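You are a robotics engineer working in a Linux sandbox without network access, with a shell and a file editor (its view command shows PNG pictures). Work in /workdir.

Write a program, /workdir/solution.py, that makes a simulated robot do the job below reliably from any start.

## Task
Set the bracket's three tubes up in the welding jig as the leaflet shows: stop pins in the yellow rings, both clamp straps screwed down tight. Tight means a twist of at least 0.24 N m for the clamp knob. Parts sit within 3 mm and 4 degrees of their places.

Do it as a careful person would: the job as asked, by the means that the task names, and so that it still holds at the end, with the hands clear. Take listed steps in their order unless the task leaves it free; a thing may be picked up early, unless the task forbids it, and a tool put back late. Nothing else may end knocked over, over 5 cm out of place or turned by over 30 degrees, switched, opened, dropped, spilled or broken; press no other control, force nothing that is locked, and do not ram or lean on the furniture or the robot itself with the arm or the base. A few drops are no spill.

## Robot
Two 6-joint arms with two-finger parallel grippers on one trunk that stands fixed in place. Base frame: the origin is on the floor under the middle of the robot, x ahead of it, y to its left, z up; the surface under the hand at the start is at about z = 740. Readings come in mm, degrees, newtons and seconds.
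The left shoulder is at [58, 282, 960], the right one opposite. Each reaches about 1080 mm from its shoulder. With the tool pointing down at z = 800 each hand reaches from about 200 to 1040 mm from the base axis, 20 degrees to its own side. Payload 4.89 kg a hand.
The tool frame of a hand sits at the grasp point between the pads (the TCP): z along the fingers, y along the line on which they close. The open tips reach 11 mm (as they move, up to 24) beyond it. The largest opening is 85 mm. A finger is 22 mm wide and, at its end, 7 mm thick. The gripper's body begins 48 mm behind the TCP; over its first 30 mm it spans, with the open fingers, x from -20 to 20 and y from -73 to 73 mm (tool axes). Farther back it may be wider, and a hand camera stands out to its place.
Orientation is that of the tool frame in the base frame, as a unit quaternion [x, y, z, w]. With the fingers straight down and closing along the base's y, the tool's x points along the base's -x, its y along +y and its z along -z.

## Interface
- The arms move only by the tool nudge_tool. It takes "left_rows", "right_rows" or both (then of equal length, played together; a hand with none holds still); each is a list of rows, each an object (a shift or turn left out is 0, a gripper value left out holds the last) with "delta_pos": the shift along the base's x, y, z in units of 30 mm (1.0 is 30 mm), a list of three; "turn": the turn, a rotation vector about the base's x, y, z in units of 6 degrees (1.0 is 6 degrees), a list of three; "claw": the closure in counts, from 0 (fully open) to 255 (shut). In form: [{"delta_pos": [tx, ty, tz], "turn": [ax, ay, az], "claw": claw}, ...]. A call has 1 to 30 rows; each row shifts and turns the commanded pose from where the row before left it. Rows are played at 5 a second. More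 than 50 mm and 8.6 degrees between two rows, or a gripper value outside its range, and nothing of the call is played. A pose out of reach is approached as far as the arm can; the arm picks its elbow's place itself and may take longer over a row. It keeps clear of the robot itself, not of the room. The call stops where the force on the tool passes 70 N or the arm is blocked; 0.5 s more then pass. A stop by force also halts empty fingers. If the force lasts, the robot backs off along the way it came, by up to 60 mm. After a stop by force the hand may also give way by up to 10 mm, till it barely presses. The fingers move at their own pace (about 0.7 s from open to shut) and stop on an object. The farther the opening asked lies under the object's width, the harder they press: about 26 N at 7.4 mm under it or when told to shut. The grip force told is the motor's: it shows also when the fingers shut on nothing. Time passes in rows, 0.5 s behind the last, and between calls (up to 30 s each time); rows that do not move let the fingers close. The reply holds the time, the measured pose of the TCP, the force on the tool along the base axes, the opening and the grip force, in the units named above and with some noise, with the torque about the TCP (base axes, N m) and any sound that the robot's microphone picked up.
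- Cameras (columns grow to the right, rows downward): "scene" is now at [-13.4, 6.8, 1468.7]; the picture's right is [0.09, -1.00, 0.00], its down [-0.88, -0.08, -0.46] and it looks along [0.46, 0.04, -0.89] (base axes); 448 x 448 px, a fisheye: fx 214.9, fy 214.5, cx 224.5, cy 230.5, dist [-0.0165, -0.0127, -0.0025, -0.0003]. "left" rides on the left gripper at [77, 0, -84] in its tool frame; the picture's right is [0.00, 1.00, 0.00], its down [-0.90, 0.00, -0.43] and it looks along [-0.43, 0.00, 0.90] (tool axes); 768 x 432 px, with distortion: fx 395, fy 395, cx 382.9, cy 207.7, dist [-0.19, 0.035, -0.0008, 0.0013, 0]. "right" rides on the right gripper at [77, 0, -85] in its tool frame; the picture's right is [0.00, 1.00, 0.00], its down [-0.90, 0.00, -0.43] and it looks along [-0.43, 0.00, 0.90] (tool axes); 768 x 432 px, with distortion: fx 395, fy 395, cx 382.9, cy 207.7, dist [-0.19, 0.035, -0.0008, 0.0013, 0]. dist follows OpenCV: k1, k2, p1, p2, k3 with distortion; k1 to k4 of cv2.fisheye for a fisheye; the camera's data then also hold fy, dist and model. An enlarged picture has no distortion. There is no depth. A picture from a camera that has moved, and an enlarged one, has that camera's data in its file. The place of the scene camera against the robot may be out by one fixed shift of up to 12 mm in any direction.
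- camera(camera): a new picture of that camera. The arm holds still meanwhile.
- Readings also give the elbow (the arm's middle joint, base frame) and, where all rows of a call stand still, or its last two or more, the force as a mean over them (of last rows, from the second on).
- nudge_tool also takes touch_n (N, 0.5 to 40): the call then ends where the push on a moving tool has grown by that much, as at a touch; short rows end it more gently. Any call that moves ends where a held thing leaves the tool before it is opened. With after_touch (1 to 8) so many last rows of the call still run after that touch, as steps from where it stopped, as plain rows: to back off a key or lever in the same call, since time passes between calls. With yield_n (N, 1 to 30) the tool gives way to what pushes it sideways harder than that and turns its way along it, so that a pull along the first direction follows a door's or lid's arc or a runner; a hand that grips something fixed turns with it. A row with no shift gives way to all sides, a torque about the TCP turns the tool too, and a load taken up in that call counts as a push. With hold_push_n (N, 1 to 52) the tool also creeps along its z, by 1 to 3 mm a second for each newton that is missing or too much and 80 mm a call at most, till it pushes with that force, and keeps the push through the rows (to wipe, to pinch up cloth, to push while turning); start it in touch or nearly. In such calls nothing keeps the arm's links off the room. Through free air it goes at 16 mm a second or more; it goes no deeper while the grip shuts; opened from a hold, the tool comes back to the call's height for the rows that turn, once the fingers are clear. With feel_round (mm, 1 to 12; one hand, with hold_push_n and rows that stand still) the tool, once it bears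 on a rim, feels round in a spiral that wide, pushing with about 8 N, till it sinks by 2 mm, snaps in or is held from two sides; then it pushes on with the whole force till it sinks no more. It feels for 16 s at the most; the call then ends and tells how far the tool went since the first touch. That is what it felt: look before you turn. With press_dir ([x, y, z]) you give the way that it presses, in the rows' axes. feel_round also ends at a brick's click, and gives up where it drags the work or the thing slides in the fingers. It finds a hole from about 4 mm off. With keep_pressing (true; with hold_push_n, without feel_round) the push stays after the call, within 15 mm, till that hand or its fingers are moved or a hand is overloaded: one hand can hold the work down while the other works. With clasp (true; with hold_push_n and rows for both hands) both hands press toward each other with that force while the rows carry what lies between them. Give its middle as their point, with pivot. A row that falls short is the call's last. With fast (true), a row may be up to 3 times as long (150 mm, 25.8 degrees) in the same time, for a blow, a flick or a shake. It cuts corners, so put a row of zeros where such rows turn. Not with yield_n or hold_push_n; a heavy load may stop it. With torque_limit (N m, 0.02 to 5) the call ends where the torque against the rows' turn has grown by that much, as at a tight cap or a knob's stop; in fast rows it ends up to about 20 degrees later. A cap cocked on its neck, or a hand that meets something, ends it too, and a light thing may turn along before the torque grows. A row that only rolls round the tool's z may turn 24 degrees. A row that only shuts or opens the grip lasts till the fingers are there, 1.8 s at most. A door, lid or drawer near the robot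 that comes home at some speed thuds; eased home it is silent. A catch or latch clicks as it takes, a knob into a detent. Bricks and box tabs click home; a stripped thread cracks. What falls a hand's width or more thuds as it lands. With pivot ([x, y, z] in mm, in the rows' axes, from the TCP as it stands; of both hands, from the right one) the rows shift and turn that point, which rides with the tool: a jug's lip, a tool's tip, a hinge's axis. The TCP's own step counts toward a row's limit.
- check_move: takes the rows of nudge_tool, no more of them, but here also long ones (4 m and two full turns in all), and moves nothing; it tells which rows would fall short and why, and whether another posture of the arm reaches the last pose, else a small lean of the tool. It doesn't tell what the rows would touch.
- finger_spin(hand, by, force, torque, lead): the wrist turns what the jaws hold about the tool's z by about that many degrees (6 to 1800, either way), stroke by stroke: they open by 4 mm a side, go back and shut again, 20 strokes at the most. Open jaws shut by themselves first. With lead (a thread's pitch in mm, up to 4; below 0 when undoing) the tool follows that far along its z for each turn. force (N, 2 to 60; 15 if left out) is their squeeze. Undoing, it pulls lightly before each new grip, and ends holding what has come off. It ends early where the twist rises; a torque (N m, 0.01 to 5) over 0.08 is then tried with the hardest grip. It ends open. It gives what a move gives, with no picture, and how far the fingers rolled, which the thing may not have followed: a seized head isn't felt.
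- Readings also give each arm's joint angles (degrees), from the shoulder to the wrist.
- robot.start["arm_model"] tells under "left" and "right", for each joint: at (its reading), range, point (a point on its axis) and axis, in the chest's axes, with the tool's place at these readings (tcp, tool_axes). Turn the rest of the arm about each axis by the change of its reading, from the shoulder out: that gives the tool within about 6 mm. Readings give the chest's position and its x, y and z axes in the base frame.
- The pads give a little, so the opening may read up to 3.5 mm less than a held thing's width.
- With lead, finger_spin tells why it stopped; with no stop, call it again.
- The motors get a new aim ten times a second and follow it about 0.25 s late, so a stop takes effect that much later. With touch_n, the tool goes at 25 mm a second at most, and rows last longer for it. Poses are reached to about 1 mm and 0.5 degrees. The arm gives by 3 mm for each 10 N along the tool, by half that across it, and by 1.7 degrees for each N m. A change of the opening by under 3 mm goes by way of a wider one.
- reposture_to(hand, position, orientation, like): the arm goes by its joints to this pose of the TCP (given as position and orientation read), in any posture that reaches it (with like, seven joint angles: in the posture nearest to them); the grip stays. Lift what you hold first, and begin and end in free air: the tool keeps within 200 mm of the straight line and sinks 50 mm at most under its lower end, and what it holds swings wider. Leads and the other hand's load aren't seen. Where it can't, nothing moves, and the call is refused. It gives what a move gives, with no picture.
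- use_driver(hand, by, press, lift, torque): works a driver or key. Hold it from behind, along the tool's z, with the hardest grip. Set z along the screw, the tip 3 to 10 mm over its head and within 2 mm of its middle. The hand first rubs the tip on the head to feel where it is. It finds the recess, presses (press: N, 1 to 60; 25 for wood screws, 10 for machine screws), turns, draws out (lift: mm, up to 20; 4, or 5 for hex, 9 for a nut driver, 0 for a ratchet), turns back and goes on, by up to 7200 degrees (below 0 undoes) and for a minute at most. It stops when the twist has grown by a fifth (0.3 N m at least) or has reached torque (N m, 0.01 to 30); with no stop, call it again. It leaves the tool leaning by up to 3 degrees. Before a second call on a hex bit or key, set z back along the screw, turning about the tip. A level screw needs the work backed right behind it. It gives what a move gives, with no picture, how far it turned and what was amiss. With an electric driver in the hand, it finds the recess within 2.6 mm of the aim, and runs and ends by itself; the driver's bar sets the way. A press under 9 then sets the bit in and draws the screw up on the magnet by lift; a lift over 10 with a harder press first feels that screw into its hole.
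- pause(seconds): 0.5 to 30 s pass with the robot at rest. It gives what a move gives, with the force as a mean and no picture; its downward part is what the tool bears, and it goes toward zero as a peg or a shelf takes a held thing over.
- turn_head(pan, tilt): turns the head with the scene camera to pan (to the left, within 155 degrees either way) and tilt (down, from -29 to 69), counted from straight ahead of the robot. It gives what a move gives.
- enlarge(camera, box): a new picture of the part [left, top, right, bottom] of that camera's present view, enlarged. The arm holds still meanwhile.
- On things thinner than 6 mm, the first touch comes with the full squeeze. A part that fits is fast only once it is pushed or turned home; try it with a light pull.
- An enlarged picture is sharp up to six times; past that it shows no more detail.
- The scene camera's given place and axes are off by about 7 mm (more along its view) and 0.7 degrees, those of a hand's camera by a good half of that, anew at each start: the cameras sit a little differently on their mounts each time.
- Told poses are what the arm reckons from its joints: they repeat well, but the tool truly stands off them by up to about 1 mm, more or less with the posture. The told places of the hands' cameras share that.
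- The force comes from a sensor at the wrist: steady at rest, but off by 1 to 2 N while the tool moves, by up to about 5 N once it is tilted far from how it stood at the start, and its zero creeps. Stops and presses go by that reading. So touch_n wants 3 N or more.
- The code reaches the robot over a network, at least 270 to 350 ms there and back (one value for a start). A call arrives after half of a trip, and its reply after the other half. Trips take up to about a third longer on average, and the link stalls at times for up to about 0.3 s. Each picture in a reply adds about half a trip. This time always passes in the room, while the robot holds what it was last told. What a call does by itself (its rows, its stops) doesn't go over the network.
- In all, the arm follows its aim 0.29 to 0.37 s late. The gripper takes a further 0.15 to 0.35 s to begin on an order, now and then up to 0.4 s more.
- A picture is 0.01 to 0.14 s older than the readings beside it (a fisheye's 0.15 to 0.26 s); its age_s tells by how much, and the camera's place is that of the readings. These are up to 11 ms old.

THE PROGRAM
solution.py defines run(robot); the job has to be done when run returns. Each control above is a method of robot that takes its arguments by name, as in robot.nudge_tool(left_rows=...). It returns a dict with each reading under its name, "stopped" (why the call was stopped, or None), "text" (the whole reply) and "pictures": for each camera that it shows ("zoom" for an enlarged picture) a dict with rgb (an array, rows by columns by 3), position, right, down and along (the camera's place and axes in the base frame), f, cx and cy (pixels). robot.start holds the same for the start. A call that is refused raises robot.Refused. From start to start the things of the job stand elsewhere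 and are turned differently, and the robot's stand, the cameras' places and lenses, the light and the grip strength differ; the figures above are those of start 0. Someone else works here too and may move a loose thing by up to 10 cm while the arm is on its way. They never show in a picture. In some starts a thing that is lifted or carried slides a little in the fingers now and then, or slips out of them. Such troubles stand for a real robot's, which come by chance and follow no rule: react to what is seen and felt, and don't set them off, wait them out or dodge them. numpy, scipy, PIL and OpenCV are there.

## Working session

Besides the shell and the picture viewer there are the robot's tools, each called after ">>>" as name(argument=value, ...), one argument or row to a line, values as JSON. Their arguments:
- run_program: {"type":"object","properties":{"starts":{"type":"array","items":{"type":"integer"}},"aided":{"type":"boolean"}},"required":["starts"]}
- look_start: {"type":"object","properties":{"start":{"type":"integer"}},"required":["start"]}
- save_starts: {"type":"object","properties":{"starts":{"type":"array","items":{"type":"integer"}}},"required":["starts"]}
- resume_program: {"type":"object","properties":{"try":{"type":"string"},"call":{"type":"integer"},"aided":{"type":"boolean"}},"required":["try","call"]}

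Start 0 reads:
clock: 0.0
left_position: [701.8, 276.2, 1033.1]
left_orientation: [0.0, 1.0, 0.0, 0.0]
left_wrist_force: [0.0, 0.0, 0.0]
left_torque: [0.0, 0.0, 0.0]
left_gripper_width: 85.3
left_finger_force: 0.0
left_joint angles: [0.9, 22.1, 0.0, 79.6, 101.7, 90.0, 0.9]
left_elbow: [220.0, 410.9, 1353.9]
right_position: [639.0, -314.6, 1101.9]
right_orientation: [0.001, 1.0, 0.0, 0.001]
right_wrist_force: [0.0, 0.0, 0.0]
right_torque: [0.0, 0.0, 0.0]
right_gripper_width: 85.3
right_finger_force: 0.0
right_joint angles: [-2.8, 11.1, 0.0, 83.7, 94.9, 90.0, -2.8]
right_elbow: [142.1, -417.0, 1377.0]
chest position: [-0.0, -0.0, 960.0]
chest axes: [[1.0, -0.0004, 0.0], [0.0004, 1.0, 0.0], [0.0, 0.0, 1.0]]
head pan, tilt: [5.4, 62.6]
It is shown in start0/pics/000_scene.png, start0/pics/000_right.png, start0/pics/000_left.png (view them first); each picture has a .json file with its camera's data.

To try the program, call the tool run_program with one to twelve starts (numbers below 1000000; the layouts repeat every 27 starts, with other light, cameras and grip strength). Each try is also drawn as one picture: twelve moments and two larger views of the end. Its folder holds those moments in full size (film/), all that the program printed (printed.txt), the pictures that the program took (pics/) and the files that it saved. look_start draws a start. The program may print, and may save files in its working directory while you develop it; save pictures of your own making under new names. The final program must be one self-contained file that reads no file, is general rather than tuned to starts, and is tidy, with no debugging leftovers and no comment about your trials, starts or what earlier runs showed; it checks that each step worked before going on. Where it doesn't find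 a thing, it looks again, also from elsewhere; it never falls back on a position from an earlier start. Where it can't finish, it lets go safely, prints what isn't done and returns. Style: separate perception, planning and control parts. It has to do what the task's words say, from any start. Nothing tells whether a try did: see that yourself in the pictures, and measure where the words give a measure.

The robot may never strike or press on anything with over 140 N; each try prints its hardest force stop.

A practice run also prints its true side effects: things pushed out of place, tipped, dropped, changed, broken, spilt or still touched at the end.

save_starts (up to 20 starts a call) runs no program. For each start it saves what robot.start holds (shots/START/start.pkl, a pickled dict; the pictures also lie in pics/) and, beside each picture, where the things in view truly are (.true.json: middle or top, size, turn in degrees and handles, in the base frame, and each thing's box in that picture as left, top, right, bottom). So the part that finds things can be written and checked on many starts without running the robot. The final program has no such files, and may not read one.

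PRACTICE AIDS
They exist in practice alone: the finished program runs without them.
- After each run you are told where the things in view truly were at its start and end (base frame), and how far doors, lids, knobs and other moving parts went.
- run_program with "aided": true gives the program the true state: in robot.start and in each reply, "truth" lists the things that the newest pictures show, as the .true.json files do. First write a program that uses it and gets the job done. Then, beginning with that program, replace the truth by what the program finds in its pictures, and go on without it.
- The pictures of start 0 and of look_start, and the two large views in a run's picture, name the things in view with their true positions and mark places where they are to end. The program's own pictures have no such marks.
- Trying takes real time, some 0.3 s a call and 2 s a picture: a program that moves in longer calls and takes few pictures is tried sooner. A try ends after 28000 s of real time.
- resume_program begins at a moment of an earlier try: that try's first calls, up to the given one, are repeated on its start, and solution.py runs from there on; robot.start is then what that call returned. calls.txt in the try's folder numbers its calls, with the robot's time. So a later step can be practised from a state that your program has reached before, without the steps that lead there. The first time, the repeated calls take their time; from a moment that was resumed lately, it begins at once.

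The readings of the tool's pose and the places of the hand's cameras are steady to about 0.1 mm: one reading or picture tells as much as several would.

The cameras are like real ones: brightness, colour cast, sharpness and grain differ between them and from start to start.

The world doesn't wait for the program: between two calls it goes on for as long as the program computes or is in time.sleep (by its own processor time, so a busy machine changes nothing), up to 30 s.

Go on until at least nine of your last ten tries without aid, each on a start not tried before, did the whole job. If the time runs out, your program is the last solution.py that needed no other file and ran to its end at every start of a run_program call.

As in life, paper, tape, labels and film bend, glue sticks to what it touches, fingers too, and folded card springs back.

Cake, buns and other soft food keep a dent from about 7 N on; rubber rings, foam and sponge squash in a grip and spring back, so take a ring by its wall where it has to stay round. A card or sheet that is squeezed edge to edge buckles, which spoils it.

```bash
cd /workdir; ls -laR . | head -50; cat start0/pics/*.json; nproc; free -g; python -c "import cv2, numpy, scipy; print(cv2.__version__, numpy.__version__, scipy.__version__)"; pip list 2>/dev/null
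```

```text
.:
total 16
drwxr-xr-x  4 agent agent 4096 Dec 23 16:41 .
drwxr-xr-x 22 root  root  4096 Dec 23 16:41 ..
drwxr-xr-x  2 agent agent 4096 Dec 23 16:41 pics
drwxr-xr-x  3 agent agent 4096 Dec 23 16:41 start0

./pics:
total 8
drwxr-xr-x 2 agent agent 4096 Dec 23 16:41 .
drwxr-xr-x 4 agent agent 4096 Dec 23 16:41 ..

./start0:
total 12
drwxr-xr-x 3 agent agent 4096 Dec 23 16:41 .
drwxr-xr-x 4 agent agent 4096 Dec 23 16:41 ..
drwxr-xr-x 2 agent agent 4096 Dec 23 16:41 pics

./start0/pics:
total 1132
drwxr-xr-x 2 agent agent   4096 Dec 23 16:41 .
drwxr-xr-x 3 agent agent   4096 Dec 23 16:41 ..
-rw-r--r-- 1 agent agent    267 Jan  1  1970 000_left.json
-rw-r--r-- 1 agent agent 413486 Jan  1  1970 000_left.png
-rw-r--r-- 1 agent agent    268 Jan  1  1970 000_right.json
-rw-r--r-- 1 agent agent 449047 Jan  1  1970 000_right.png
-rw-r--r-- 1 agent agent    273 Jan  1  1970 000_scene.json
-rw-r--r-- 1 agent agent 272324 Jan  1  1970 000_scene.png
{"position": [624.8, 275.9, 1117.3], "right": [-0.0, 1.0, 0.0012], "down": [0.9018, -0.0004, 0.4323], "along": [0.4323, 0.0011, -0.9018], "f": 395.0, "cx": 382.9, "cy": 207.7, "fy": 395.0, "dist": [-0.19, 0.035, -0.0008, 0.0013, 0], "model": "radial", "age_s": 0.026}{"position": [561.9, -315.0, 1186.6], "right": [0.0005, 1.0, 0.0005], "down": [0.9014, -0.0007, 0.433], "along": [0.433, 0.0002, -0.9014], "f": 395.0, "cx": 382.9, "cy": 207.7, "fy": 395.0, "dist": [-0.19, 0.035, -0.0008, 0.0013, 0], "model": "radial", "age_s": 0.044}{"position": [-13.4, 6.8, 1468.7], "right": [0.0932, -0.9956, 0.0], "down": [-0.8838, -0.0827, -0.4605], "along": [0.4585, 0.0429, -0.8877], "f": 214.9, "cx": 224.5, "cy": 230.5, "fy": 214.5, "dist": [-0.0165, -0.0127, -0.0025, -0.0003], "model": "fisheye", "age_s": 0.239}2
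               total        used        free      shared  buff/cache   available
Mem:               3           0           3           0           0           3
Swap:              0           0           0
4.12.0 2.3.5 1.16.1
```

View /workdir/start0/pics/000_scene.png

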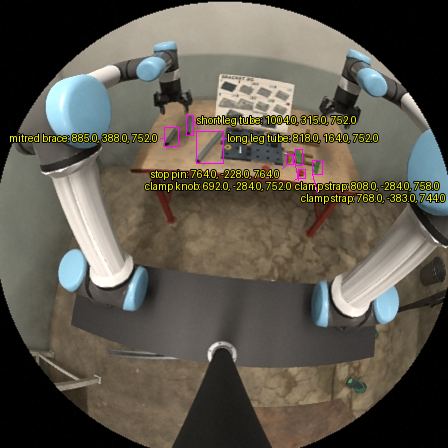

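View /workdir/start0/pics/000_right.png

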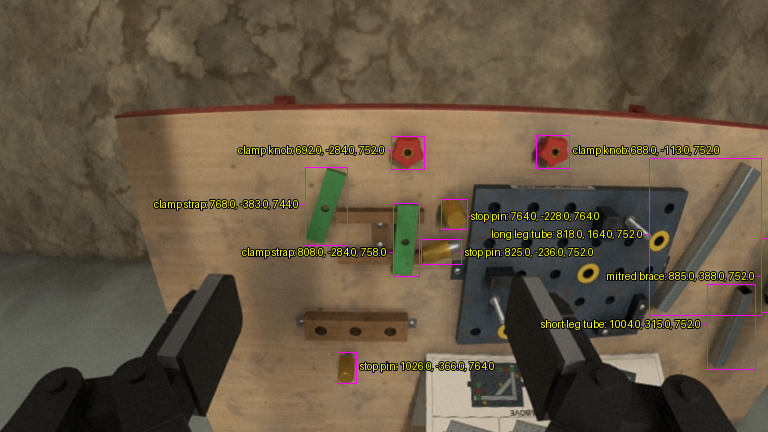

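View /workdir/start0/pics/000_left.png

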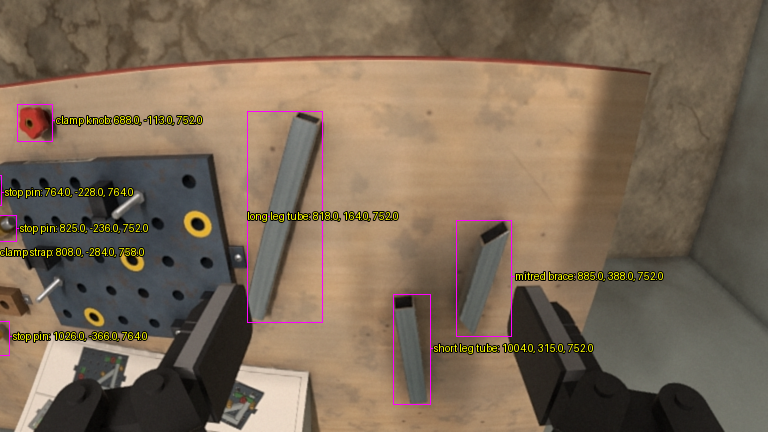

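>>> save_starts(
  starts=[0,1,2,3,4,5,6,7,8,9,10,11,12,13],
)

```text
shots/0: start.pkl, pics/000_scene.true.json, pics/000_right.true.json, pics/000_left.true.json
shots/1: start.pkl, pics/000_scene.true.json, pics/000_right.true.json, pics/000_left.true.json
shots/2: start.pkl, pics/000_scene.true.json, pics/000_right.true.json, pics/000_left.true.json
shots/3: start.pkl, pics/000_scene.true.json, pics/000_right.true.json, pics/000_left.true.json
shots/4: start.pkl, pics/000_scene.true.json, pics/000_right.true.json, pics/000_left.true.json
shots/5: start.pkl, pics/000_scene.true.json, pics/000_right.true.json, pics/000_left.true.json
shots/6: start.pkl, pics/000_scene.true.json, pics/000_right.true.json, pics/000_left.true.json
shots/7: start.pkl, pics/000_scene.true.json, pics/000_right.true.json, pics/000_left.true.json
shots/8: start.pkl, pics/000_scene.true.json, pics/000_right.true.json, pics/000_left.true.json
shots/9: start.pkl, pics/000_scene.true.json, pics/000_right.true.json, pics/000_left.true.json
shots/10: start.pkl, pics/000_scene.true.json, pics/000_right.true.json, pics/000_left.true.json
shots/11: start.pkl, pics/000_scene.true.json, pics/000_right.true.json, pics/000_left.true.json
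shots/12: start.pkl, pics/000_scene.true.json, pics/000_right.true.json, pics/000_left.true.json
shots/13: start.pkl, pics/000_scene.true.json, pics/000_right.true.json, pics/000_left.true.json
```

>>> look_start(
  start=1,
)

```text
clock: 0.0
left_position: [648.1, 206.6, 1082.9]
left_orientation: [0.0, 1.0, 0.0, 0.0]
left_wrist_force: [0.0, 0.0, 0.0]
left_torque: [0.0, 0.0, 0.0]
left_gripper_width: 85.3
left_finger_force: 0.1
left_joint angles: [7.5, 16.6, 0.0, 79.6, 96.2, 90.0, 7.5]
left_elbow: [178.9, 396.7, 1367.0]
right_position: [611.0, -292.9, 1099.5]
right_orientation: [0.001, 1.0, 0.0, -0.001]
right_wrist_force: [0.0, 0.0, 0.0]
right_torque: [0.0, 0.0, 0.0]
right_gripper_width: 85.3
right_finger_force: 0.0
right_joint angles: [-0.7, 8.1, 0.0, 87.6, 95.6, 90.0, -0.6]
right_elbow: [120.0, -414.0, 1381.1]
chest position: [0.0, 0.1, 960.1]
chest axes: [[1.0, -0.0004, 0.0], [0.0004, 1.0, 0.0], [0.0, 0.0, 1.0]]
head pan, tilt: [-22.6, 57.0]
pictures: runs/002_start1/pics/000_scene.png, runs/002_start1/pics/000_right.png, runs/002_start1/pics/000_left.png
```

```bash
cd /workdir; cat shots/0/pics/000_scene.true.json; echo; cat shots/0/pics/000_right.true.json; echo; python -c "
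import pickle
d=pickle.load(open('shots/0/start.pkl','rb'))
for k,v in d.items():
    if k=='pictures':
        for c,p in v.items(): print(c,{a:(b if a!='rgb' else b.shape) for a,b in p.items()})
    else: print(k, repr(v))
"
```

```text
{"time_s": 0.0, "things": [{"name": "long leg tube", "centre": [818.0, 164.0, 752.0], "size": [250.0, 25.0, 25.0], "yaw": 160.0, "tilt": 0, "foot_top_z": [740.0, 765.0], "box": [196, 131, 223, 163]}, {"name": "short leg tube", "centre": [1004.0, 315.0, 752.0], "size": [175.0, 25.0, 25.0], "yaw": 9.0, "tilt": 0, "foot_top_z": [740.0, 765.0], "box": [186, 115, 193, 135]}, {"name": "mitred brace", "centre": [885.0, 388.0, 752.0], "size": [149.0, 25.0, 25.0], "yaw": 172.0, "tilt": 0, "foot_top_z": [740.0, 765.0], "box": [164, 127, 178, 146]}, {"name": "stop pin", "centre": [1026.0, -366.0, 764.0], "size": [25.0, 25.0, 49.0], "yaw": 26.0, "tilt": 0, "foot_top_z": [740.0, 789.0]}, {"name": "stop pin", "centre": [825.0, -236.0, 752.0], "size": [25.0, 25.0, 49.0], "yaw": 20.0, "tilt": 90, "foot_top_z": [737.0, 768.0]}, {"name": "stop pin", "centre": [764.0, -228.0, 764.0], "size": [25.0, 25.0, 49.0], "yaw": -41.0, "tilt": 0, "foot_top_z": [740.0, 789.0], "box": [286, 154, 293, 164]}, {"name": "clamp strap", "centre": [808.0, -284.0, 758.0], "size": [100.0, 25.0, 8.0], "yaw": -3.0, "tilt": 0, "foot_top_z": [754.0, 762.0], "box": [295, 149, 302, 165]}, {"name": "clamp strap", "centre": [768.0, -383.0, 744.0], "size": [100.0, 25.0, 8.0], "yaw": -20.0, "tilt": 0, "foot_top_z": [740.0, 748.0], "box": [312, 160, 322, 174]}, {"name": "clamp knob", "centre": [692.0, -284.0, 752.0], "size": [36.0, 34.0, 24.0], "yaw": 17.0, "tilt": 0, "foot_top_z": [740.0, 764.0], "box": [298, 169, 305, 178]}, {"name": "clamp knob", "centre": [688.0, -113.0, 752.0], "size":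 [36.0, 34.0, 24.0], "yaw": -60.0, "tilt": 0, "foot_top_z": [740.0, 764.0]}]}
{"time_s": 0.0, "things": [{"name": "long leg tube", "centre": [818.0, 164.0, 752.0], "size": [250.0, 25.0, 25.0], "yaw": 160.0, "tilt": 0, "foot_top_z": [740.0, 765.0], "box": [649, 158, 761, 315]}, {"name": "short leg tube", "centre": [1004.0, 315.0, 752.0], "size": [175.0, 25.0, 25.0], "yaw": 9.0, "tilt": 0, "foot_top_z": [740.0, 765.0], "box": [707, 284, 755, 369]}, {"name": "mitred brace", "centre": [885.0, 388.0, 752.0], "size": [149.0, 25.0, 25.0], "yaw": 172.0, "tilt": 0, "foot_top_z": [740.0, 765.0], "box": [761, 238, 799, 312]}, {"name": "stop pin", "centre": [1026.0, -366.0, 764.0], "size": [25.0, 25.0, 49.0], "yaw": 26.0, "tilt": 0, "foot_top_z": [740.0, 789.0], "box": [337, 352, 356, 383]}, {"name": "stop pin", "centre": [825.0, -236.0, 752.0], "size": [25.0, 25.0, 49.0], "yaw": 20.0, "tilt": 90, "foot_top_z": [737.0, 768.0], "box": [421, 239, 461, 264]}, {"name": "stop pin", "centre": [764.0, -228.0, 764.0], "size": [25.0, 25.0, 49.0], "yaw": -41.0, "tilt": 0, "foot_top_z": [740.0, 789.0], "box": [441, 199, 467, 229]}, {"name": "clamp strap", "centre": [808.0, -284.0, 758.0], "size": [100.0, 25.0, 8.0], "yaw": -3.0, "tilt": 0, "foot_top_z": [754.0, 762.0], "box": [393, 203, 419, 276]}, {"name": "clamp strap", "centre": [768.0, -383.0, 744.0], "size": [100.0, 25.0, 8.0], "yaw": -20.0, "tilt": 0, "foot_top_z": [740.0, 748.0], "box": [305, 167, 347, 245]}, {"name": "clamp knob", "centre": [692.0, -284.0, 752.0], "size": [36.0, 34.0, 24.0], "yaw": 17.0, "tilt": 0, "foot_top_z": [740.0, 764.0], "box": [391, 136, 424, 169]}, {"name": "clamp knob", "centre": [688.0, -113.0, 752.0], "size": [36.0, 34.0, 24.0], "yaw": -60.0, "tilt": 0, "foot_top_z": [740.0, 764.0], "box": [536, 135, 569, 168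]}]}
stopped None
text 'clock: 0.0\nleft_position: [701.8, 276.2, 1033.1]\nleft_orientation: [0.0, 1.0, 0.0, 0.0]\nleft_wrist_force: [0.0, 0.0, 0.0]\nleft_torque: [0.0, 0.0, 0.0]\nleft_gripper_width: 85.3\nleft_finger_force: 0.0\nleft_joint angles: [0.9, 22.1, 0.0, 79.6, 101.7, 90.0, 0.9]\nleft_elbow: [220.0, 410.9, 1353.9]\nright_position: [639.0, -314.6, 1101.9]\nright_orientation: [0.001, 1.0, 0.0, 0.001]\nright_wrist_force: [0.0, 0.0, 0.0]\nright_torque: [0.0, 0.0, 0.0]\nright_gripper_width: 85.3\nright_finger_force: 0.0\nright_joint angles: [-2.8, 11.1, 0.0, 83.7, 94.9, 90.0, -2.8]\nright_elbow: [142.1, -417.0, 1377.0]\nchest position: [-0.0, -0.0, 960.0]\nchest axes: [[1.0, -0.0004, 0.0], [0.0004, 1.0, 0.0], [0.0, 0.0, 1.0]]\nhead pan, tilt: [5.4, 62.6]'
clock 0.0
left_position [701.8, 276.2, 1033.1]
left_orientation [0.0, 1.0, 0.0, 0.0]
left_wrist_force [0.0, 0.0, 0.0]
left_torque [0.0, 0.0, 0.0]
left_gripper_width 85.3
left_finger_force 0.0
left_joint angles [0.9, 22.1, 0.0, 79.6, 101.7, 90.0, 0.9]
left_elbow [220.0, 410.9, 1353.9]
right_position [639.0, -314.6, 1101.9]
right_orientation [0.001, 1.0, 0.0, 0.001]
right_wrist_force [0.0, 0.0, 0.0]
right_torque [0.0, 0.0, 0.0]
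right_gripper_width 85.3
right_finger_force 0.0
right_joint angles [-2.8, 11.1, 0.0, 83.7, 94.9, 90.0, -2.8]
right_elbow [142.1, -417.0, 1377.0]
chest position [-0.0, -0.0, 960.0]
chest axes [[1.0, -0.0004, 0.0], [0.0004, 1.0, 0.0], [0.0, 0.0, 1.0]]
head pan, tilt [5.4, 62.6]
scene {'position': array([ -13.4,    6.8, 1468.7]), 'right': array([ 0.0932, -0.9956,  0.    ]), 'down': array([-0.8838, -0.0827, -0.4605]), 'along': array([ 0.4585,  0.0429, -0.8877]), 'f': 214.9, 'cx': 224.5, 'cy': 230.5, 'fy': 214.5, 'dist': array([-0.0165, -0.0127, -0.0025, -0.0003]), 'model': 'fisheye', 'age_s': 0.239, 'rgb': (448, 448, 3)}
right {'position': array([ 561.9, -315. , 1186.6]), 'right': array([5.e-04, 1.e+00, 5.e-04]), 'down': array([ 9.014e-01, -7.000e-04,  4.330e-01]), 'along': array([ 4.330e-01,  2.000e-04, -9.014e-01]), 'f': 395.0, 'cx': 382.9, 'cy': 207.7, 'fy': 395.0, 'dist': array([-0.19  ,  0.035 , -0.0008,  0.0013,  0.    ]), 'model': 'radial', 'age_s': 0.044, 'rgb': (432, 768, 3)}
left {'position': array([ 624.8,  275.9, 1117.3]), 'right': array([-0.    ,  1.    ,  0.0012]), 'down': array([ 9.018e-01, -4.000e-04,  4.323e-01]), 'along': array([ 0.4323,  0.0011, -0.9018]), 'f': 395.0, 'cx': 382.9, 'cy': 207.7, 'fy': 395.0, 'dist': array([-0.19  ,  0.035 , -0.0008,  0.0013,  0.    ]), 'model': 'radial', 'age_s': 0.026, 'rgb': (432, 768, 3)}
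arm_model {'left': {'at': [0.86, 22.06, 0.0, 79.56, 101.66, 90.03, 0.87], 'range': [[-170.0, 170.0], [-95.0, 112.0], [0.0, 0.0], [2.0, 164.0], [-66.0, 273.0], [-170.0, 170.0], [-175.0, 175.0]], 'point': [[60.0, 420.0, 0.0], [57.9, 282.0, 0.0], [57.9, 282.0, 0.0], [219.5, 410.6, 393.9], [603.4, 404.8, 314.9], [601.5, 277.8, 314.9], [701.6, 276.4, 215.0]], 'axis': [[0.0, 0.0, -1.0], [0.015, 0.9999, 0.0], [0.0, 0.0, 0.0], [0.015, 0.9999, 0.0], [-0.015, -0.9999, 0.0], [0.9999, -0.015, 0.0006], [-0.0007, -0.0004, 1.0]], 'slides': [False, False, False, False, False, False, False], 'tcp': [701.7, 276.4, 73.0], 'tool_axes': [[-1.0, -0.0001, -0.0007], [-0.0001, 1.0, 0.0004], [0.0007, 0.0004, -1.0]]}, 'right': {'at': [-2.81, 11.13, 0.0, 83.71, 94.93, 90.01, -2.78], 'range': [[-170.0, 170.0], [-95.0, 112.0], [0.0, 0.0], [2.0, 164.0], [-66.0, 273.0], [-170.0, 170.0], [-175.0, 175.0]], 'point': [[60.0, -420.0, 0.0], [66.8, -282.2, 0.0], [66.8, -282.2, 0.0], [142.3, -417.0, 417.0], [532.4, -436.2, 383.9], [538.7, -309.4, 383.9], [638.7, -314.3, 284.0]], 'axis': [[0.0, 0.0, 1.0], [0.0491, 0.9988, 0.0], [0.0, 0.0, 0.0], [0.0491, 0.9988, 0.0], [-0.0491, -0.9988, 0.0], [-0.9988, 0.0491, -0.0014], [0.0014, -0.0002, -1.0]], 'slides': [False, False, False, False, False, False, False], 'tcp': [638.9, -314.3, 142.0], 'tool_axes': [[-1.0, 0.0007, -0.0014], [0.0007, 1.0, -0.0002], [0.0014, -0.0002, -1.0]]}}
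```

View /workdir/runs/002_start1/pics/000_right.png

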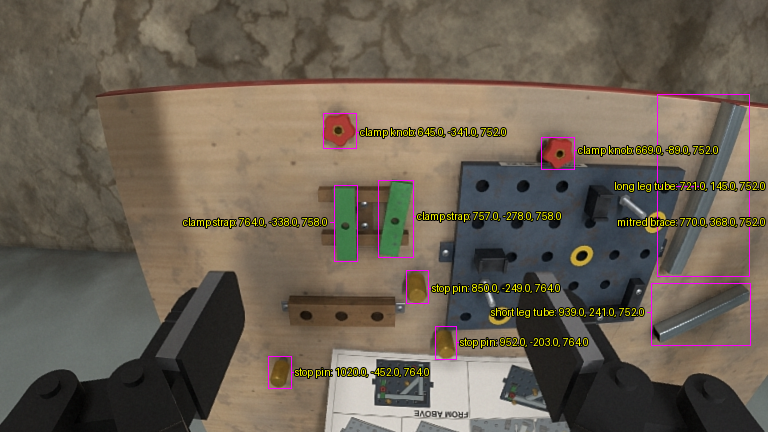

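View /workdir/runs/002_start1/pics/000_left.png

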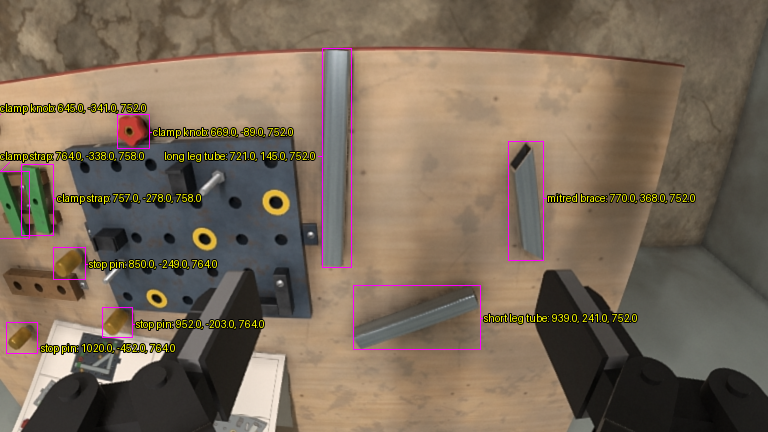

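>>> save_starts(
  starts=[14,15,16,17,18,19,20,21,22,23,24,25,26],
)

```text
shots/14: start.pkl, pics/000_scene.true.json, pics/000_right.true.json, pics/000_left.true.json
shots/15: start.pkl, pics/000_scene.true.json, pics/000_right.true.json, pics/000_left.true.json
shots/16: start.pkl, pics/000_scene.true.json, pics/000_right.true.json, pics/000_left.true.json
shots/17: start.pkl, pics/000_scene.true.json, pics/000_right.true.json, pics/000_left.true.json
shots/18: start.pkl, pics/000_scene.true.json, pics/000_right.true.json, pics/000_left.true.json
shots/19: start.pkl, pics/000_scene.true.json, pics/000_right.true.json, pics/000_left.true.json
shots/20: start.pkl, pics/000_scene.true.json, pics/000_right.true.json, pics/000_left.true.json
shots/21: start.pkl, pics/000_scene.true.json, pics/000_right.true.json, pics/000_left.true.json
shots/22: start.pkl, pics/000_scene.true.json, pics/000_right.true.json, pics/000_left.true.json
shots/23: start.pkl, pics/000_scene.true.json, pics/000_right.true.json, pics/000_left.true.json
shots/24: start.pkl, pics/000_scene.true.json, pics/000_right.true.json, pics/000_left.true.json
shots/25: start.pkl, pics/000_scene.true.json, pics/000_right.true.json, pics/000_left.true.json
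shots/26: start.pkl, pics/000_scene.true.json, pics/000_right.true.json, pics/000_left.true.json
```

```bash
cd /workdir; mkdir -p dev; cat > dev/mont.py <<'E'
import pickle, cv2, numpy as np, sys
ids=[int(a) for a in sys.argv[2:]]
rows=[]
for s in ids:
    d=pickle.load(open(f'shots/{s}/start.pkl','rb'))
    r=d['pictures']['right']['rgb'].copy(); l=d['pictures']['left']['rgb'].copy()
    cv2.putText(r,str(s),(10,30),0,1,(255,255,0),2)
    rows.append(np.hstack([r,l]))
im=np.vstack(rows)
cv2.imwrite(sys.argv[1],im[:,:,::-1])
E
python dev/mont.py dev/m1.png 2 3 4 5;python dev/mont.py dev/m2.png 6 7 8 9
```

```text
(no output)
```

View /workdir/dev/m1.png

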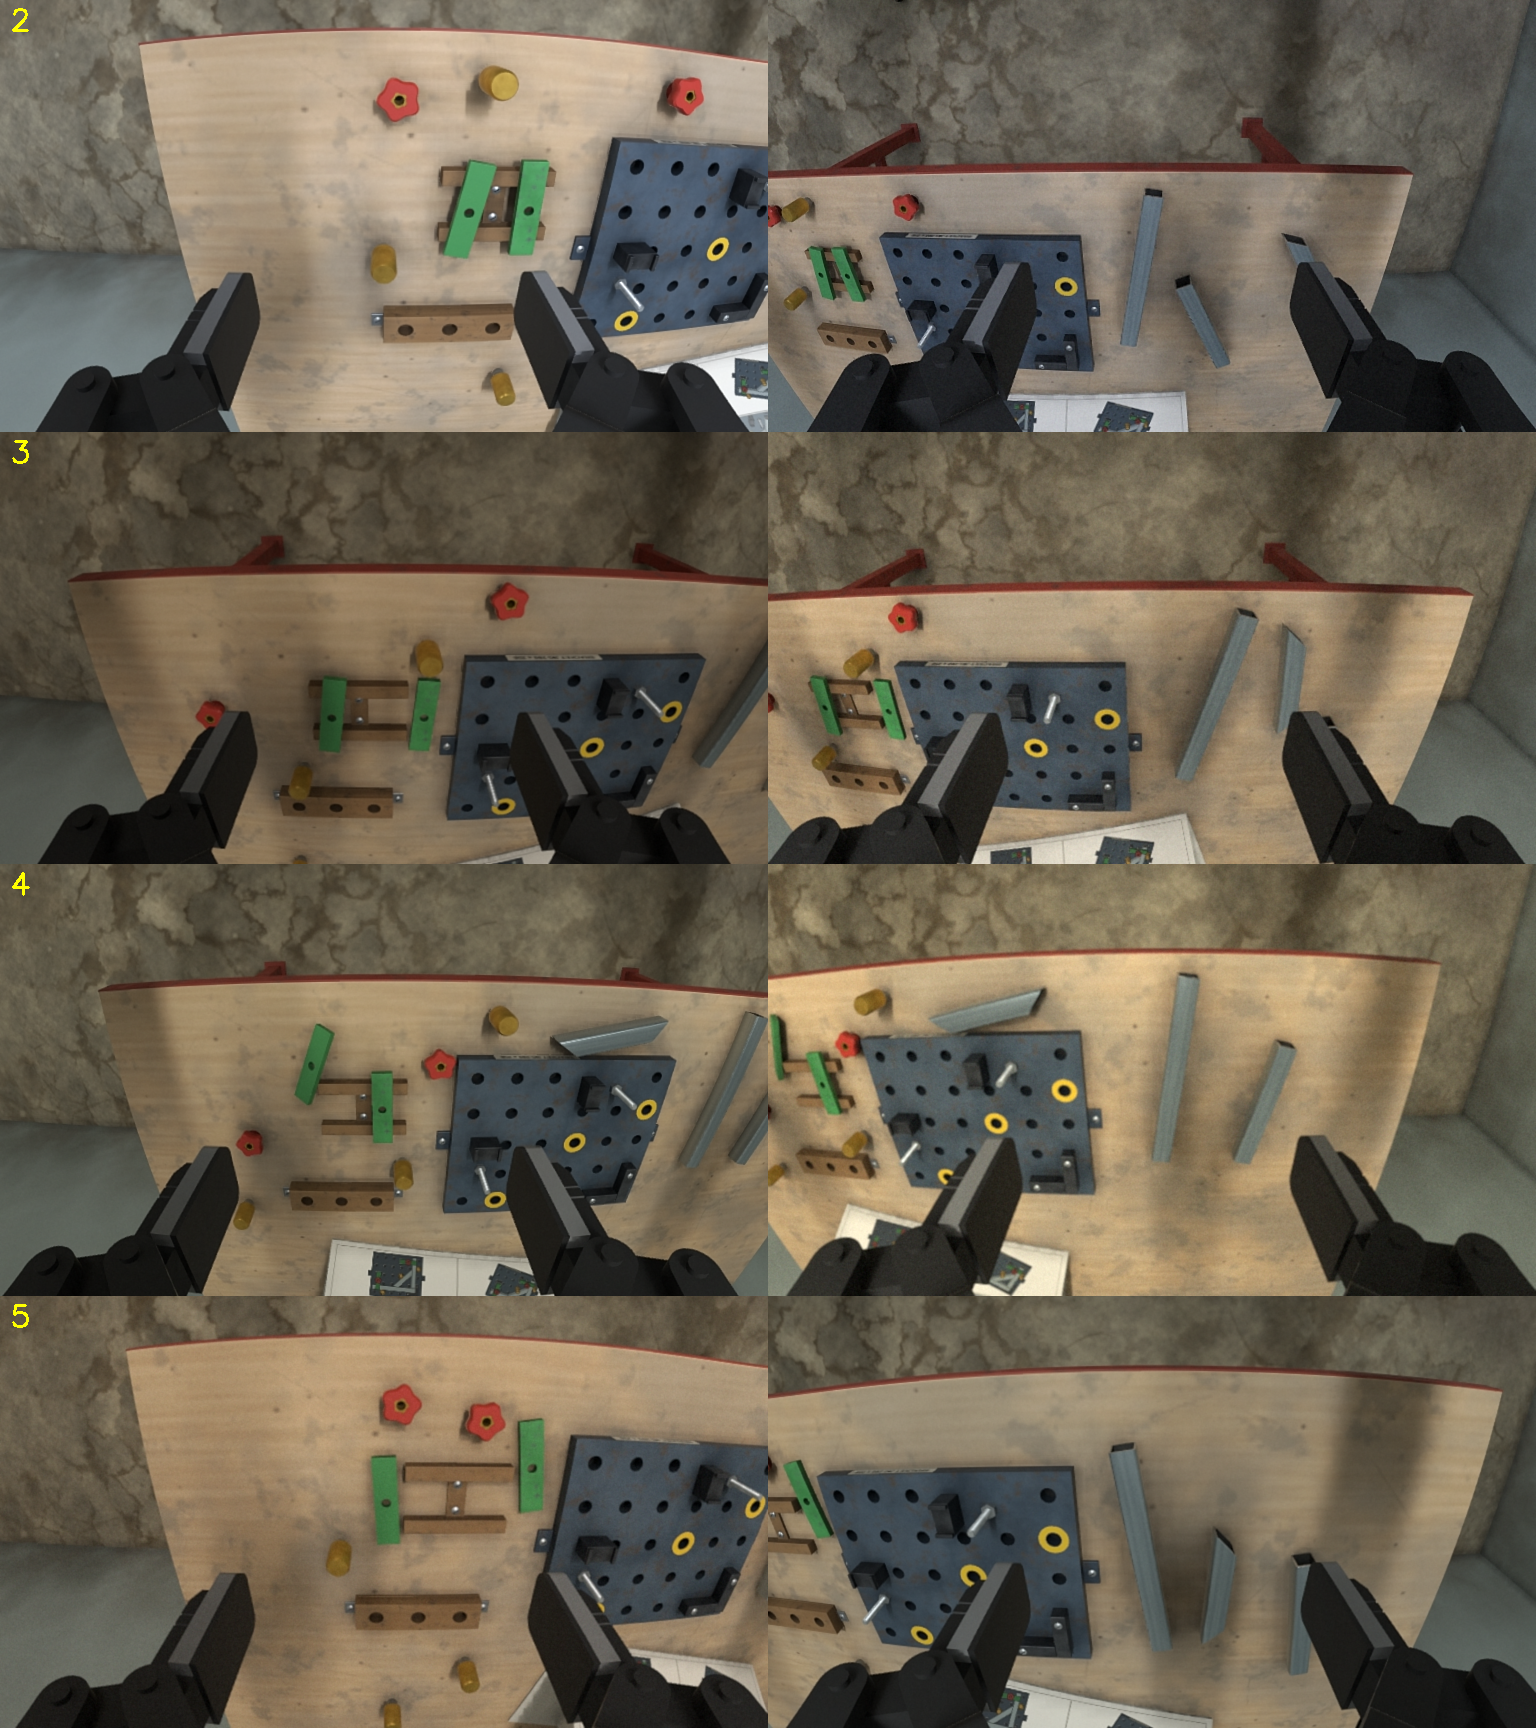

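```bash
cd /workdir; cat > dev/truths.py <<'E'
import json,glob,pickle
for s in range(27):
    th={}
    for c in ['scene','right','left']:
        for t in json.load(open(f'shots/{s}/pics/000_{c}.true.json'))['things']:
            th[(t['name'],tuple(t['centre']))]=t
    print(s, ' | '.join(f"{k[0].split()[-1] if 'tube' not in k[0] else k[0].split()[0]} {int(t['centre'][0])},{int(t['centre'][1])},{int(t['centre'][2])} y{int(t['yaw'])}"+(f" T{t['tilt']}" if t['tilt'] else '') for k,t in th.items()))
    if s==0: print({k[0]:t['size'] for k,t in th.items()})
    sz={k[0]:tuple(t['size']) for k,t in th.items()}
    if s==0: s0=sz
    elif sz!=s0: print('   sizes',sz)
E
python dev/truths.py
```

```text
0 long 818,164,752 y160 | short 1004,315,752 y9 | brace 885,388,752 y172 | pin 1026,-366,764 y26 | pin 825,-236,752 y20 T90 | pin 764,-228,764 y-41 | strap 808,-284,758 y-3 | strap 768,-383,744 y-20 | knob 692,-284,752 y17 | knob 688,-113,752 y-60
{'long leg tube': [250.0, 25.0, 25.0], 'short leg tube': [175.0, 25.0, 25.0], 'mitred brace': [149.0, 25.0, 25.0], 'stop pin': [25.0, 25.0, 49.0], 'clamp strap': [100.0, 25.0, 8.0], 'clamp knob': [36.0, 34.0, 24.0]}
1 long 721,145,752 y-5 | short 939,241,752 y115 | brace 770,368,752 y-166 | pin 850,-249,764 y18 | pin 952,-203,764 y-112 | pin 1020,-452,764 y-172 | strap 757,-278,758 y-9 | strap 764,-338,758 y0 | knob 669,-89,752 y-129 | knob 645,-341,752 y98
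2 long 745,228,752 y171 | short 836,324,752 y24 | brace 743,468,752 y30 | pin 1004,-224,764 y132 | pin 637,-282,764 y36 | pin 810,-375,764 y40 | strap 758,-235,758 y0 | strap 760,-294,758 y-10 | knob 654,-362,752 y3 | knob 638,-88,752 y100
3 long 741,256,752 y-14 | short 864,423,752 y6 | brace 710,351,752 y4 | pin 850,-339,764 y-75 | pin 1054,-368,764 y134 | pin 676,-192,764 y-95 | strap 767,-191,744 y-4 | strap 757,-295,758 y-7 | knob 761,-439,752 y70 | knob 621,-114,752 y-9
4 long 744,211,752 y173 | short 788,328,752 y167 | brace 659,-9,752 y-78 | pin 849,-264,764 y-13 | pin 634,-157,764 y117 | pin 932,-497,764 y-120 | strap 753,-291,758 y1 | strap 697,-374,751 y-20 T36 | knob 694,-223,752 y-84 | knob 809,-468,752 y69
5 long 789,269,752 y9 | short 878,454,752 y-172 | brace 829,349,752 y-2 | pin 1093,-279,764 y89 | pin 1004,-180,764 y101 | pin 816,-338,764 y151 | strap 723,-140,744 y9 | strap 763,-289,744 y3 | knob 672,-197,752 y169 | knob 658,-276,752 y39
6 long 782,267,752 y-165 | short 765,508,752 y-164 | brace 744,377,752 y-21 | pin 863,-152,752 y177 T90 | pin 663,-37,764 y49 | pin 1014,-119,764 y-178 | strap 716,-140,744 y7 | strap 697,-266,754 y1 T11 | knob 845,-293,752 y-60 | knob 760,-345,752 y25
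7 long 868,153,752 y-18 | short 881,281,752 y-24 | brace 672,225,752 y118 | pin 967,-117,764 y-19 | pin 846,-304,764 y130 | pin 747,-412,764 y-46 | strap 668,-249,744 y8 | strap 764,-362,758 y1 | knob 703,-511,752 y137 | knob 637,-474,752 y140
8 long 819,319,752 y-166 | short 1017,505,752 y160 | brace 759,414,752 y-164 | pin 829,-279,764 y-72 | pin 807,-347,764 y-18 | pin 892,-276,764 y53 | strap 812,-124,758 y-3 | strap 808,-195,758 y0 | knob 714,-169,752 y-114 | knob 837,-72,752 y-101
9 long 833,258,752 y-10 | short 907,486,752 y-125 | brace 795,349,752 y178 | pin 659,-274,764 y106 | pin 951,-406,764 y-54 | pin 777,-386,764 y-173 | strap 765,-139,744 y-8 | strap 812,-287,744 y-2 | knob 918,-144,752 y-56 | knob 702,-352,752 y-34
10 long 835,158,752 y171 | short 918,375,752 y-36 | brace 836,234,752 y-5 | pin 873,-386,764 y70 | pin 737,-445,764 y-154 | pin 672,-284,764 y161 | strap 758,-285,758 y0 | strap 762,-378,752 y0 T44 | knob 654,-486,752 y-116 | knob 767,-237,752 y171
11 long 935,336,752 y-4 | short 942,562,752 y140 | brace 904,430,752 y-163 | pin 883,-290,764 y69 | pin 744,-57,764 y156 | pin 948,-174,764 y142 | strap 862,-93,744 y1 | strap 856,-214,758 y7 | knob 760,-209,752 y79 | knob 978,-87,752 y-21
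12 long 753,330,752 y4 | short 764,515,752 y-36 | brace 810,383,752 y2 | pin 679,-269,764 y-142 | pin 836,-94,752 y-176 T90 | pin 706,-348,764 y139 | strap 758,-135,758 y0 | strap 753,-196,758 y5 | knob 793,-278,752 y-166 | knob 655,-88,752 y48
13 long 822,262,752 y173 | short 896,486,752 y152 | brace 819,388,752 y-5 | pin 859,-335,764 y45 | pin 888,-263,764 y-83 | pin 1094,-167,764 y-17 | strap 809,-170,758 y-4 | strap 808,-262,758 y1 | knob 768,-408,752 y-100 | knob 905,-163,752 y46
14 long 862,262,752 y-3 | short 729,471,752 y-122 | brace 912,340,752 y162 | pin 687,-32,752 y86 T90 | pin 714,-214,764 y34 | pin 919,-143,764 y-176 | strap 808,-185,758 y0 | strap 845,-290,744 y-22 | knob 861,-383,752 y-45 | knob 794,-386,752 y-9
15 long 872,281,752 y7 | short 782,479,752 y12 | brace 771,360,752 y-13 | pin 806,-133,764 y176 | pin 879,-342,764 y154 | pin 901,-173,764 y73 | strap 803,-177,758 y4 | strap 741,-252,753 y-26 T10 | knob 1048,-316,752 y-124 | knob 821,-394,752 y99
16 long 818,309,752 y-171 | short 978,478,752 y-91 | brace 829,422,752 y1 | pin 982,19,764 y16 | pin 714,-289,764 y-117 | pin 644,-166,764 y56 | strap 703,-91,744 y-10 | strap 758,-195,758 y0 | knob 612,-57,752 y-123 | knob 845,-104,752 y91
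17 long 815,217,752 y-13 | short 733,382,752 y-24 | brace 834,301,752 y-1 | pin 635,34,764 y149 | pin 982,-81,764 y173 | pin 975,-308,764 y-155 | strap 709,-185,744 y-19 | strap 754,-296,758 y3 | knob 655,-298,752 y140 | knob 821,-407,752 y22
18 long 854,147,752 y-20 | short 972,381,752 y-149 | brace 791,251,752 y17 | pin 735,-422,764 y89 | pin 632,-216,764 y-111 | pin 838,-265,764 y-179 | strap 753,-244,744 y-4 | strap 758,-352,758 y-4 | knob 658,-400,752 y-165 | knob 808,-510,752 y93
19 long 860,202,752 y-14 | short 842,411,752 y40 | brace 898,276,752 y-177 | pin 813,-368,764 y-116 | pin 641,-230,764 y180 | pin 739,-351,764 y156 | strap 752,-218,758 y4 | strap 758,-292,758 y8 | knob 862,-200,752 y47 | knob 869,-481,752 y-125
20 long 815,467,752 y-167 | short 839,354,752 y-7 | brace 806,217,752 y13 | pin 642,-69,752 y-89 T90 | pin 824,-359,764 y62 | pin 991,-134,764 y122 | strap 759,-244,758 y-4 | strap 756,-290,758 y2 | knob 1082,-347,752 y113 | knob 641,-152,752 y-132
21 long 745,224,752 y-176 | short 981,417,752 y-21 | brace 744,328,752 y-17 | pin 983,-280,764 y-85 | pin 771,-183,764 y149 | pin 844,-229,764 y123 | strap 754,-238,758 y-9 | strap 693,-308,753 y-25 T10 | knob 1038,-277,752 y140 | knob 757,-382,752 y-115
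22 long 760,242,752 y-171 | short 875,511,752 y-94 | brace 870,326,752 y-10 | pin 848,-298,764 y169 | pin 703,-416,764 y2 | pin 955,-14,764 y-20 | strap 804,-144,744 y-6 | strap 744,-291,744 y-12 | knob 639,-36,752 y-19 | knob 979,-227,752 y146
23 long 932,204,752 y-7 | short 951,345,752 y-24 | brace 789,325,752 y-72 | pin 897,-398,764 y65 | pin 776,-510,764 y15 | pin 1040,-115,764 y77 | strap 750,-284,754 y12 T11 | strap 807,-348,758 y-8 | knob 980,-488,752 y166 | knob 904,-327,752 y178
24 long 885,184,752 y179 | short 810,342,752 y-13 | brace 765,260,752 y13 | pin 724,-271,764 y-7 | pin 807,-428,764 y122 | pin 986,-227,764 y-118 | strap 808,-289,758 y-2 | strap 743,-378,751 y-6 T39 | knob 747,-463,752 y98 | knob 1114,-299,752 y-40
25 long 876,215,752 y164 | short 944,396,752 y176 | brace 770,323,752 y-179 | pin 741,-369,764 y-59 | pin 929,-421,764 y147 | pin 901,-222,764 y-167 | strap 766,-201,751 y21 T39 | strap 804,-309,758 y0 | knob 863,-376,752 y-113 | knob 796,-475,752 y68
26 long 776,262,752 y14 | short 879,447,752 y-32 | brace 869,349,752 y-9 | pin 834,-413,764 y-57 | pin 702,-150,764 y-47 | pin 1051,-333,764 y63 | strap 809,-178,758 y9 | strap 812,-259,758 y7 | knob 770,-324,752 y84 | knob 986,-118,752 y12
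```

```bash
cd /workdir; cat > dev/base.py <<'E'
import numpy as np, cv2, pickle
from scipy.spatial.transform import Rotation as Rot
DOWN=np.array([[-1.,0,0],[0,1,0],[0,0,-1]])
def rz(a): return Rot.from_euler('z',a,degrees=True).as_matrix()
def ry(a): return Rot.from_euler('y',a,degrees=True).as_matrix()
def rx(a): return Rot.from_euler('x',a,degrees=True).as_matrix()
class B:
    def __init__(s,robot):
        s.r=robot; s.last=robot.start; s.n=0
    def pose(s,h): return np.array(s.last[h+'_position'],float), Rot.from_quat(s.last[h+'_orientation']).as_matrix()
    def go(s,h,p,R=None,claw=None,step=40,astep=8,hold=1,**kw):
        p0,R0=s.pose(h)
        if R is None: R=R0
        d=np.array(p,float)-p0; w=Rot.from_matrix(R@R0.T).as_rotvec(degrees=True)
        n=int(max(1,np.ceil(np.linalg.norm(d)/step),np.ceil(np.linalg.norm(w)/astep)))
        rows=[{'delta_pos':list(d/n/30),'turn':list(w/n/6)} for _ in range(n)]+[{} for _ in range(hold)]
        if claw is not None:
            for r in rows: r['claw']=claw
        while rows:
            s.last=s.r.nudge_tool(**{h+'_rows':rows[:30]},**kw); rows=rows[30:]
            if s.last['stopped']: print('STOP',s.last['stopped']); break
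        return s.last
    def save(s,name,p):
        pickle.dump(p,open(name+'.pkl','wb'))
    def cam(s,c,name=None):
        r=s.r.camera(camera=c); p=r['pictures'][c]
        if name: s.save(name,dict(p,state={k:v for k,v in r.items() if k!='pictures'}))
        return p
    def zoom(s,c,box,name=None):
        r=s.r.enlarge(camera=c,box=box); p=r['pictures']['zoom']
        if name: s.save(name,dict(p,state={k:v for k,v in r.items() if k!='pictures'}))
        return p
E
cat dev/base.py > solution.py; cat >> solution.py <<'E'
def run(robot):
    b=B(robot)
    print(robot.start.get('truth'))
    r=b.go('right',[800,-60,1080],ry(-30)@DOWN)
    print(r['text']); print(r.keys(), r['pictures'].keys())
    b.cam('right','a1')
    p=b.zoom('right',[234,60,534,330],'a2'); print({k:(v if k!='rgb' else v.shape) for k,v in p.items()})
    b.zoom('scene',[205,65,305,140],'a3')
    b.go('right',[880,-60,1000],ry(25.5)@DOWN)
    b.cam('right','b1')
    p=b.zoom('right',[184,0,584,300],'b2'); print({k:(v if k!='rgb' else v.shape) for k,v in p.items()})
    p=b.zoom('right',[0,0,768,432],'b3'); print({k:(v if k!='rgb' else v.shape) for k,v in p.items()})
E
```

```text
(no output)
```

>>> run_program(
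  starts=[0],
  aided=true,
)

```text
start 0: the program ran to its end; ended at 8 s after 8 calls; force stops 0; side effects: none; picture: runs/004_start0/film.png
truly, at the start (base frame, mm): long leg tube middle [818.0, 164.0, 752.0], turned 160.0 degrees; short leg tube middle [1004.0, 315.0, 752.0], turned 9.0 degrees; mitred brace middle [885.0, 388.0, 752.0], turned 172.0 degrees; stop pin middle [1026.0, -366.0, 764.0], turned 26.0 degrees; stop pin middle [825.0, -236.0, 752.0], turned 20.0 degrees; stop pin middle [764.0, -228.0, 764.0], turned -41.0 degrees; clamp strap middle [808.0, -284.0, 758.0], turned -3.0 degrees; clamp strap middle [768.0, -383.0, 744.0], turned -20.0 degrees; clamp knob middle [692.0, -284.0, 752.0], turned 17.0 degrees; clamp knob middle [688.0, -113.0, 752.0], turned -60.0 degrees
truly, at the end (base frame, mm): long leg tube middle [818.0, 164.0, 752.0], turned 160.0 degrees; short leg tube middle [1004.0, 315.0, 752.0], turned 9.0 degrees; mitred brace middle [885.0, 388.0, 752.0], turned 172.0 degrees; stop pin middle [1026.0, -366.0, 764.0], turned 26.0 degrees; stop pin middle [825.0, -236.0, 752.0], turned 20.0 degrees; stop pin middle [764.0, -228.0, 764.0], turned -41.0 degrees; clamp strap middle [808.0, -284.0, 758.0], turned -3.0 degrees; clamp strap middle [768.0, -383.0, 744.0], turned -20.0 degrees; clamp knob middle [692.0, -284.0, 752.0], turned 17.0 degrees; clamp knob middle [688.0, -113.0, 752.0], turned -60.0 degrees; jig leaflet middle [1130.0, -42.0, 873.0], turned -95.0 degrees
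ap', 'centre': [768.0, -383.0, 744.0], 'size': [100.0, 25.0, 8.0], 'yaw': -20.0, 'tilt': 0, 'foot_top_z': [740.0, 748.0]}, {'name': 'clamp knob', 'centre': [692.0, -284.0, 752.0], 'size': [36.0, 34.0, 24.0], 'yaw': 17.0, 'tilt': 0, 'foot_top_z': [740.0, 764.0]}, {'name': 'clamp knob', 'centre': [688.0, -113.0, 752.0], 'size': [36.0, 34.0, 24.0], 'yaw': -60.0, 'tilt': 0, 'foot_top_z': [740.0, 764.0]}]
clock: 2.6
left_position: [701.7, 276.6, 1033.1]
left_orientation: [0.0, 1.0, 0.0, 0.0]
left_wrist_force: [0.1, 0.2, -0.1]
left_torque: [-0.05, 0.02, -0.01]
left_gripper_width: 85.3
left_finger_force: 0.0
left_joint angles: [0.8, 22.1, 0.0, 79.6, 101.7, 90.0, 0.8]
left_elbow: [218.9, 411.0, 1354.1]
right_position: [799.3, -59.9, 1080.2]
right_orientation: [0.0, 0.966, 0.0, 0.259]
right_wrist_force: [0.3, 0.7, -0.2]
right_torque: [-0.1, -0.02, -0.07]
right_gripper_width: 85.3
right_finger_force: 0.0
right_joint angles: [19.4, 32.8, 0.0, 68.2, 129.6, 99.6, 17.0]
right_elbow: [274.7, -337.2, 1317.1]
right joints allow a turn about the tool's z of: [150.0, -190.0]
chest position: [-0.0, -0.1, 960.0]
chest axes: [[1.0, 0.0001, 0.0], [-0.0001, 1.0, 0.0001], [0.0, -0.0001, 1.0]]
head pan, tilt: [5.4, 62.6]
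dict_keys(['stopped', 'text', 'clock', 'left_position', 'left_orientation', 'left_wrist_force', 'left_torque', 'left_gripper_width', 'left_finger_force', 'left_joint angles', 'left_elbow', 'right_position', 'right_orientation', 'right_wrist_force', 'right_torque', 'right_gripper_width', 'right_finger_force', 'right_joint angles', 'right_elbow', "right joints allow a turn about the tool's z of", 'chest position', 'chest axes', 'head pan, tilt', 'truth', 'pictures']) dict_keys([])
{'position': array([ 690.6,  -60.3, 1115.4]), 'right': array([-6.0e-04,  1.0e+00,  1.4e-03]), 'down': array([ 0.5648, -0.0009,  0.8253]), 'along': array([ 0.8253,  0.0013, -0.5648]), 'f': 602.7, 'cx': 382.6, 'cy': 238.8, 'age_s': 0.038, 'rgb': (435, 768, 3)}
{'position': array([ 766.6,  -60.4, 1121.5]), 'right': array([1.e-04, 1.e+00, 2.e-04]), 'down': array([ 9.027e-01, -1.000e-04,  4.304e-01]), 'along': array([ 4.305e-01,  2.000e-04, -9.027e-01]), 'f': 516.8, 'cx': 383.3, 'cy': 305.9, 'age_s': 0.045, 'rgb': (435, 768, 3)}
{'position': array([ 766.6,  -60.4, 1121.6]), 'right': array([1.e-04, 1.e+00, 2.e-04]), 'down': array([ 9.026e-01, -1.000e-04,  4.305e-01]), 'along': array([ 4.305e-01,  2.000e-04, -9.026e-01]), 'f': 295.4, 'cx': 386.1, 'cy': 207.5, 'age_s': 0.023, 'rgb': (435, 768, 3)}
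```

```bash
cd /workdir; ls -R runs/004_start0 | head -60; cat runs/004_start0/calls.txt; python -c "
import pickle
p=pickle.load(open('runs/004_start0/b1.pkl','rb')); print(p['state']['text'])"
```

```text
runs/004_start0:
a1.pkl
a2.pkl
a3.pkl
b1.pkl
b2.pkl
b3.pkl
calls.txt
film
film.png
pics
printed.txt
solution.py

runs/004_start0/film:
00_0s.png
01_0s.png
02_0s.png
03_6s.png
04_6s.png
05_6s.png
06_6s.png
07_6s.png
08_6s.png
09_8s.png
10_8s.png
11_8s.png

runs/004_start0/pics:
000_left.json
000_left.png
000_right.json
000_right.png
000_scene.json
000_scene.png
002_right.json
002_right.png
003_zoom.json
003_zoom.png
004_zoom.json
004_zoom.png
007_right.json
007_right.png
008_zoom.json
008_zoom.png
009_zoom.json
009_zoom.png
1 2.6 s nudge_tool
2 3.0 s camera
3 3.5 s enlarge
4 4.0 s enlarge
5 6.2 s nudge_tool
6 6.6 s camera
7 7.1 s enlarge
8 7.6 s enlarge
taken
```

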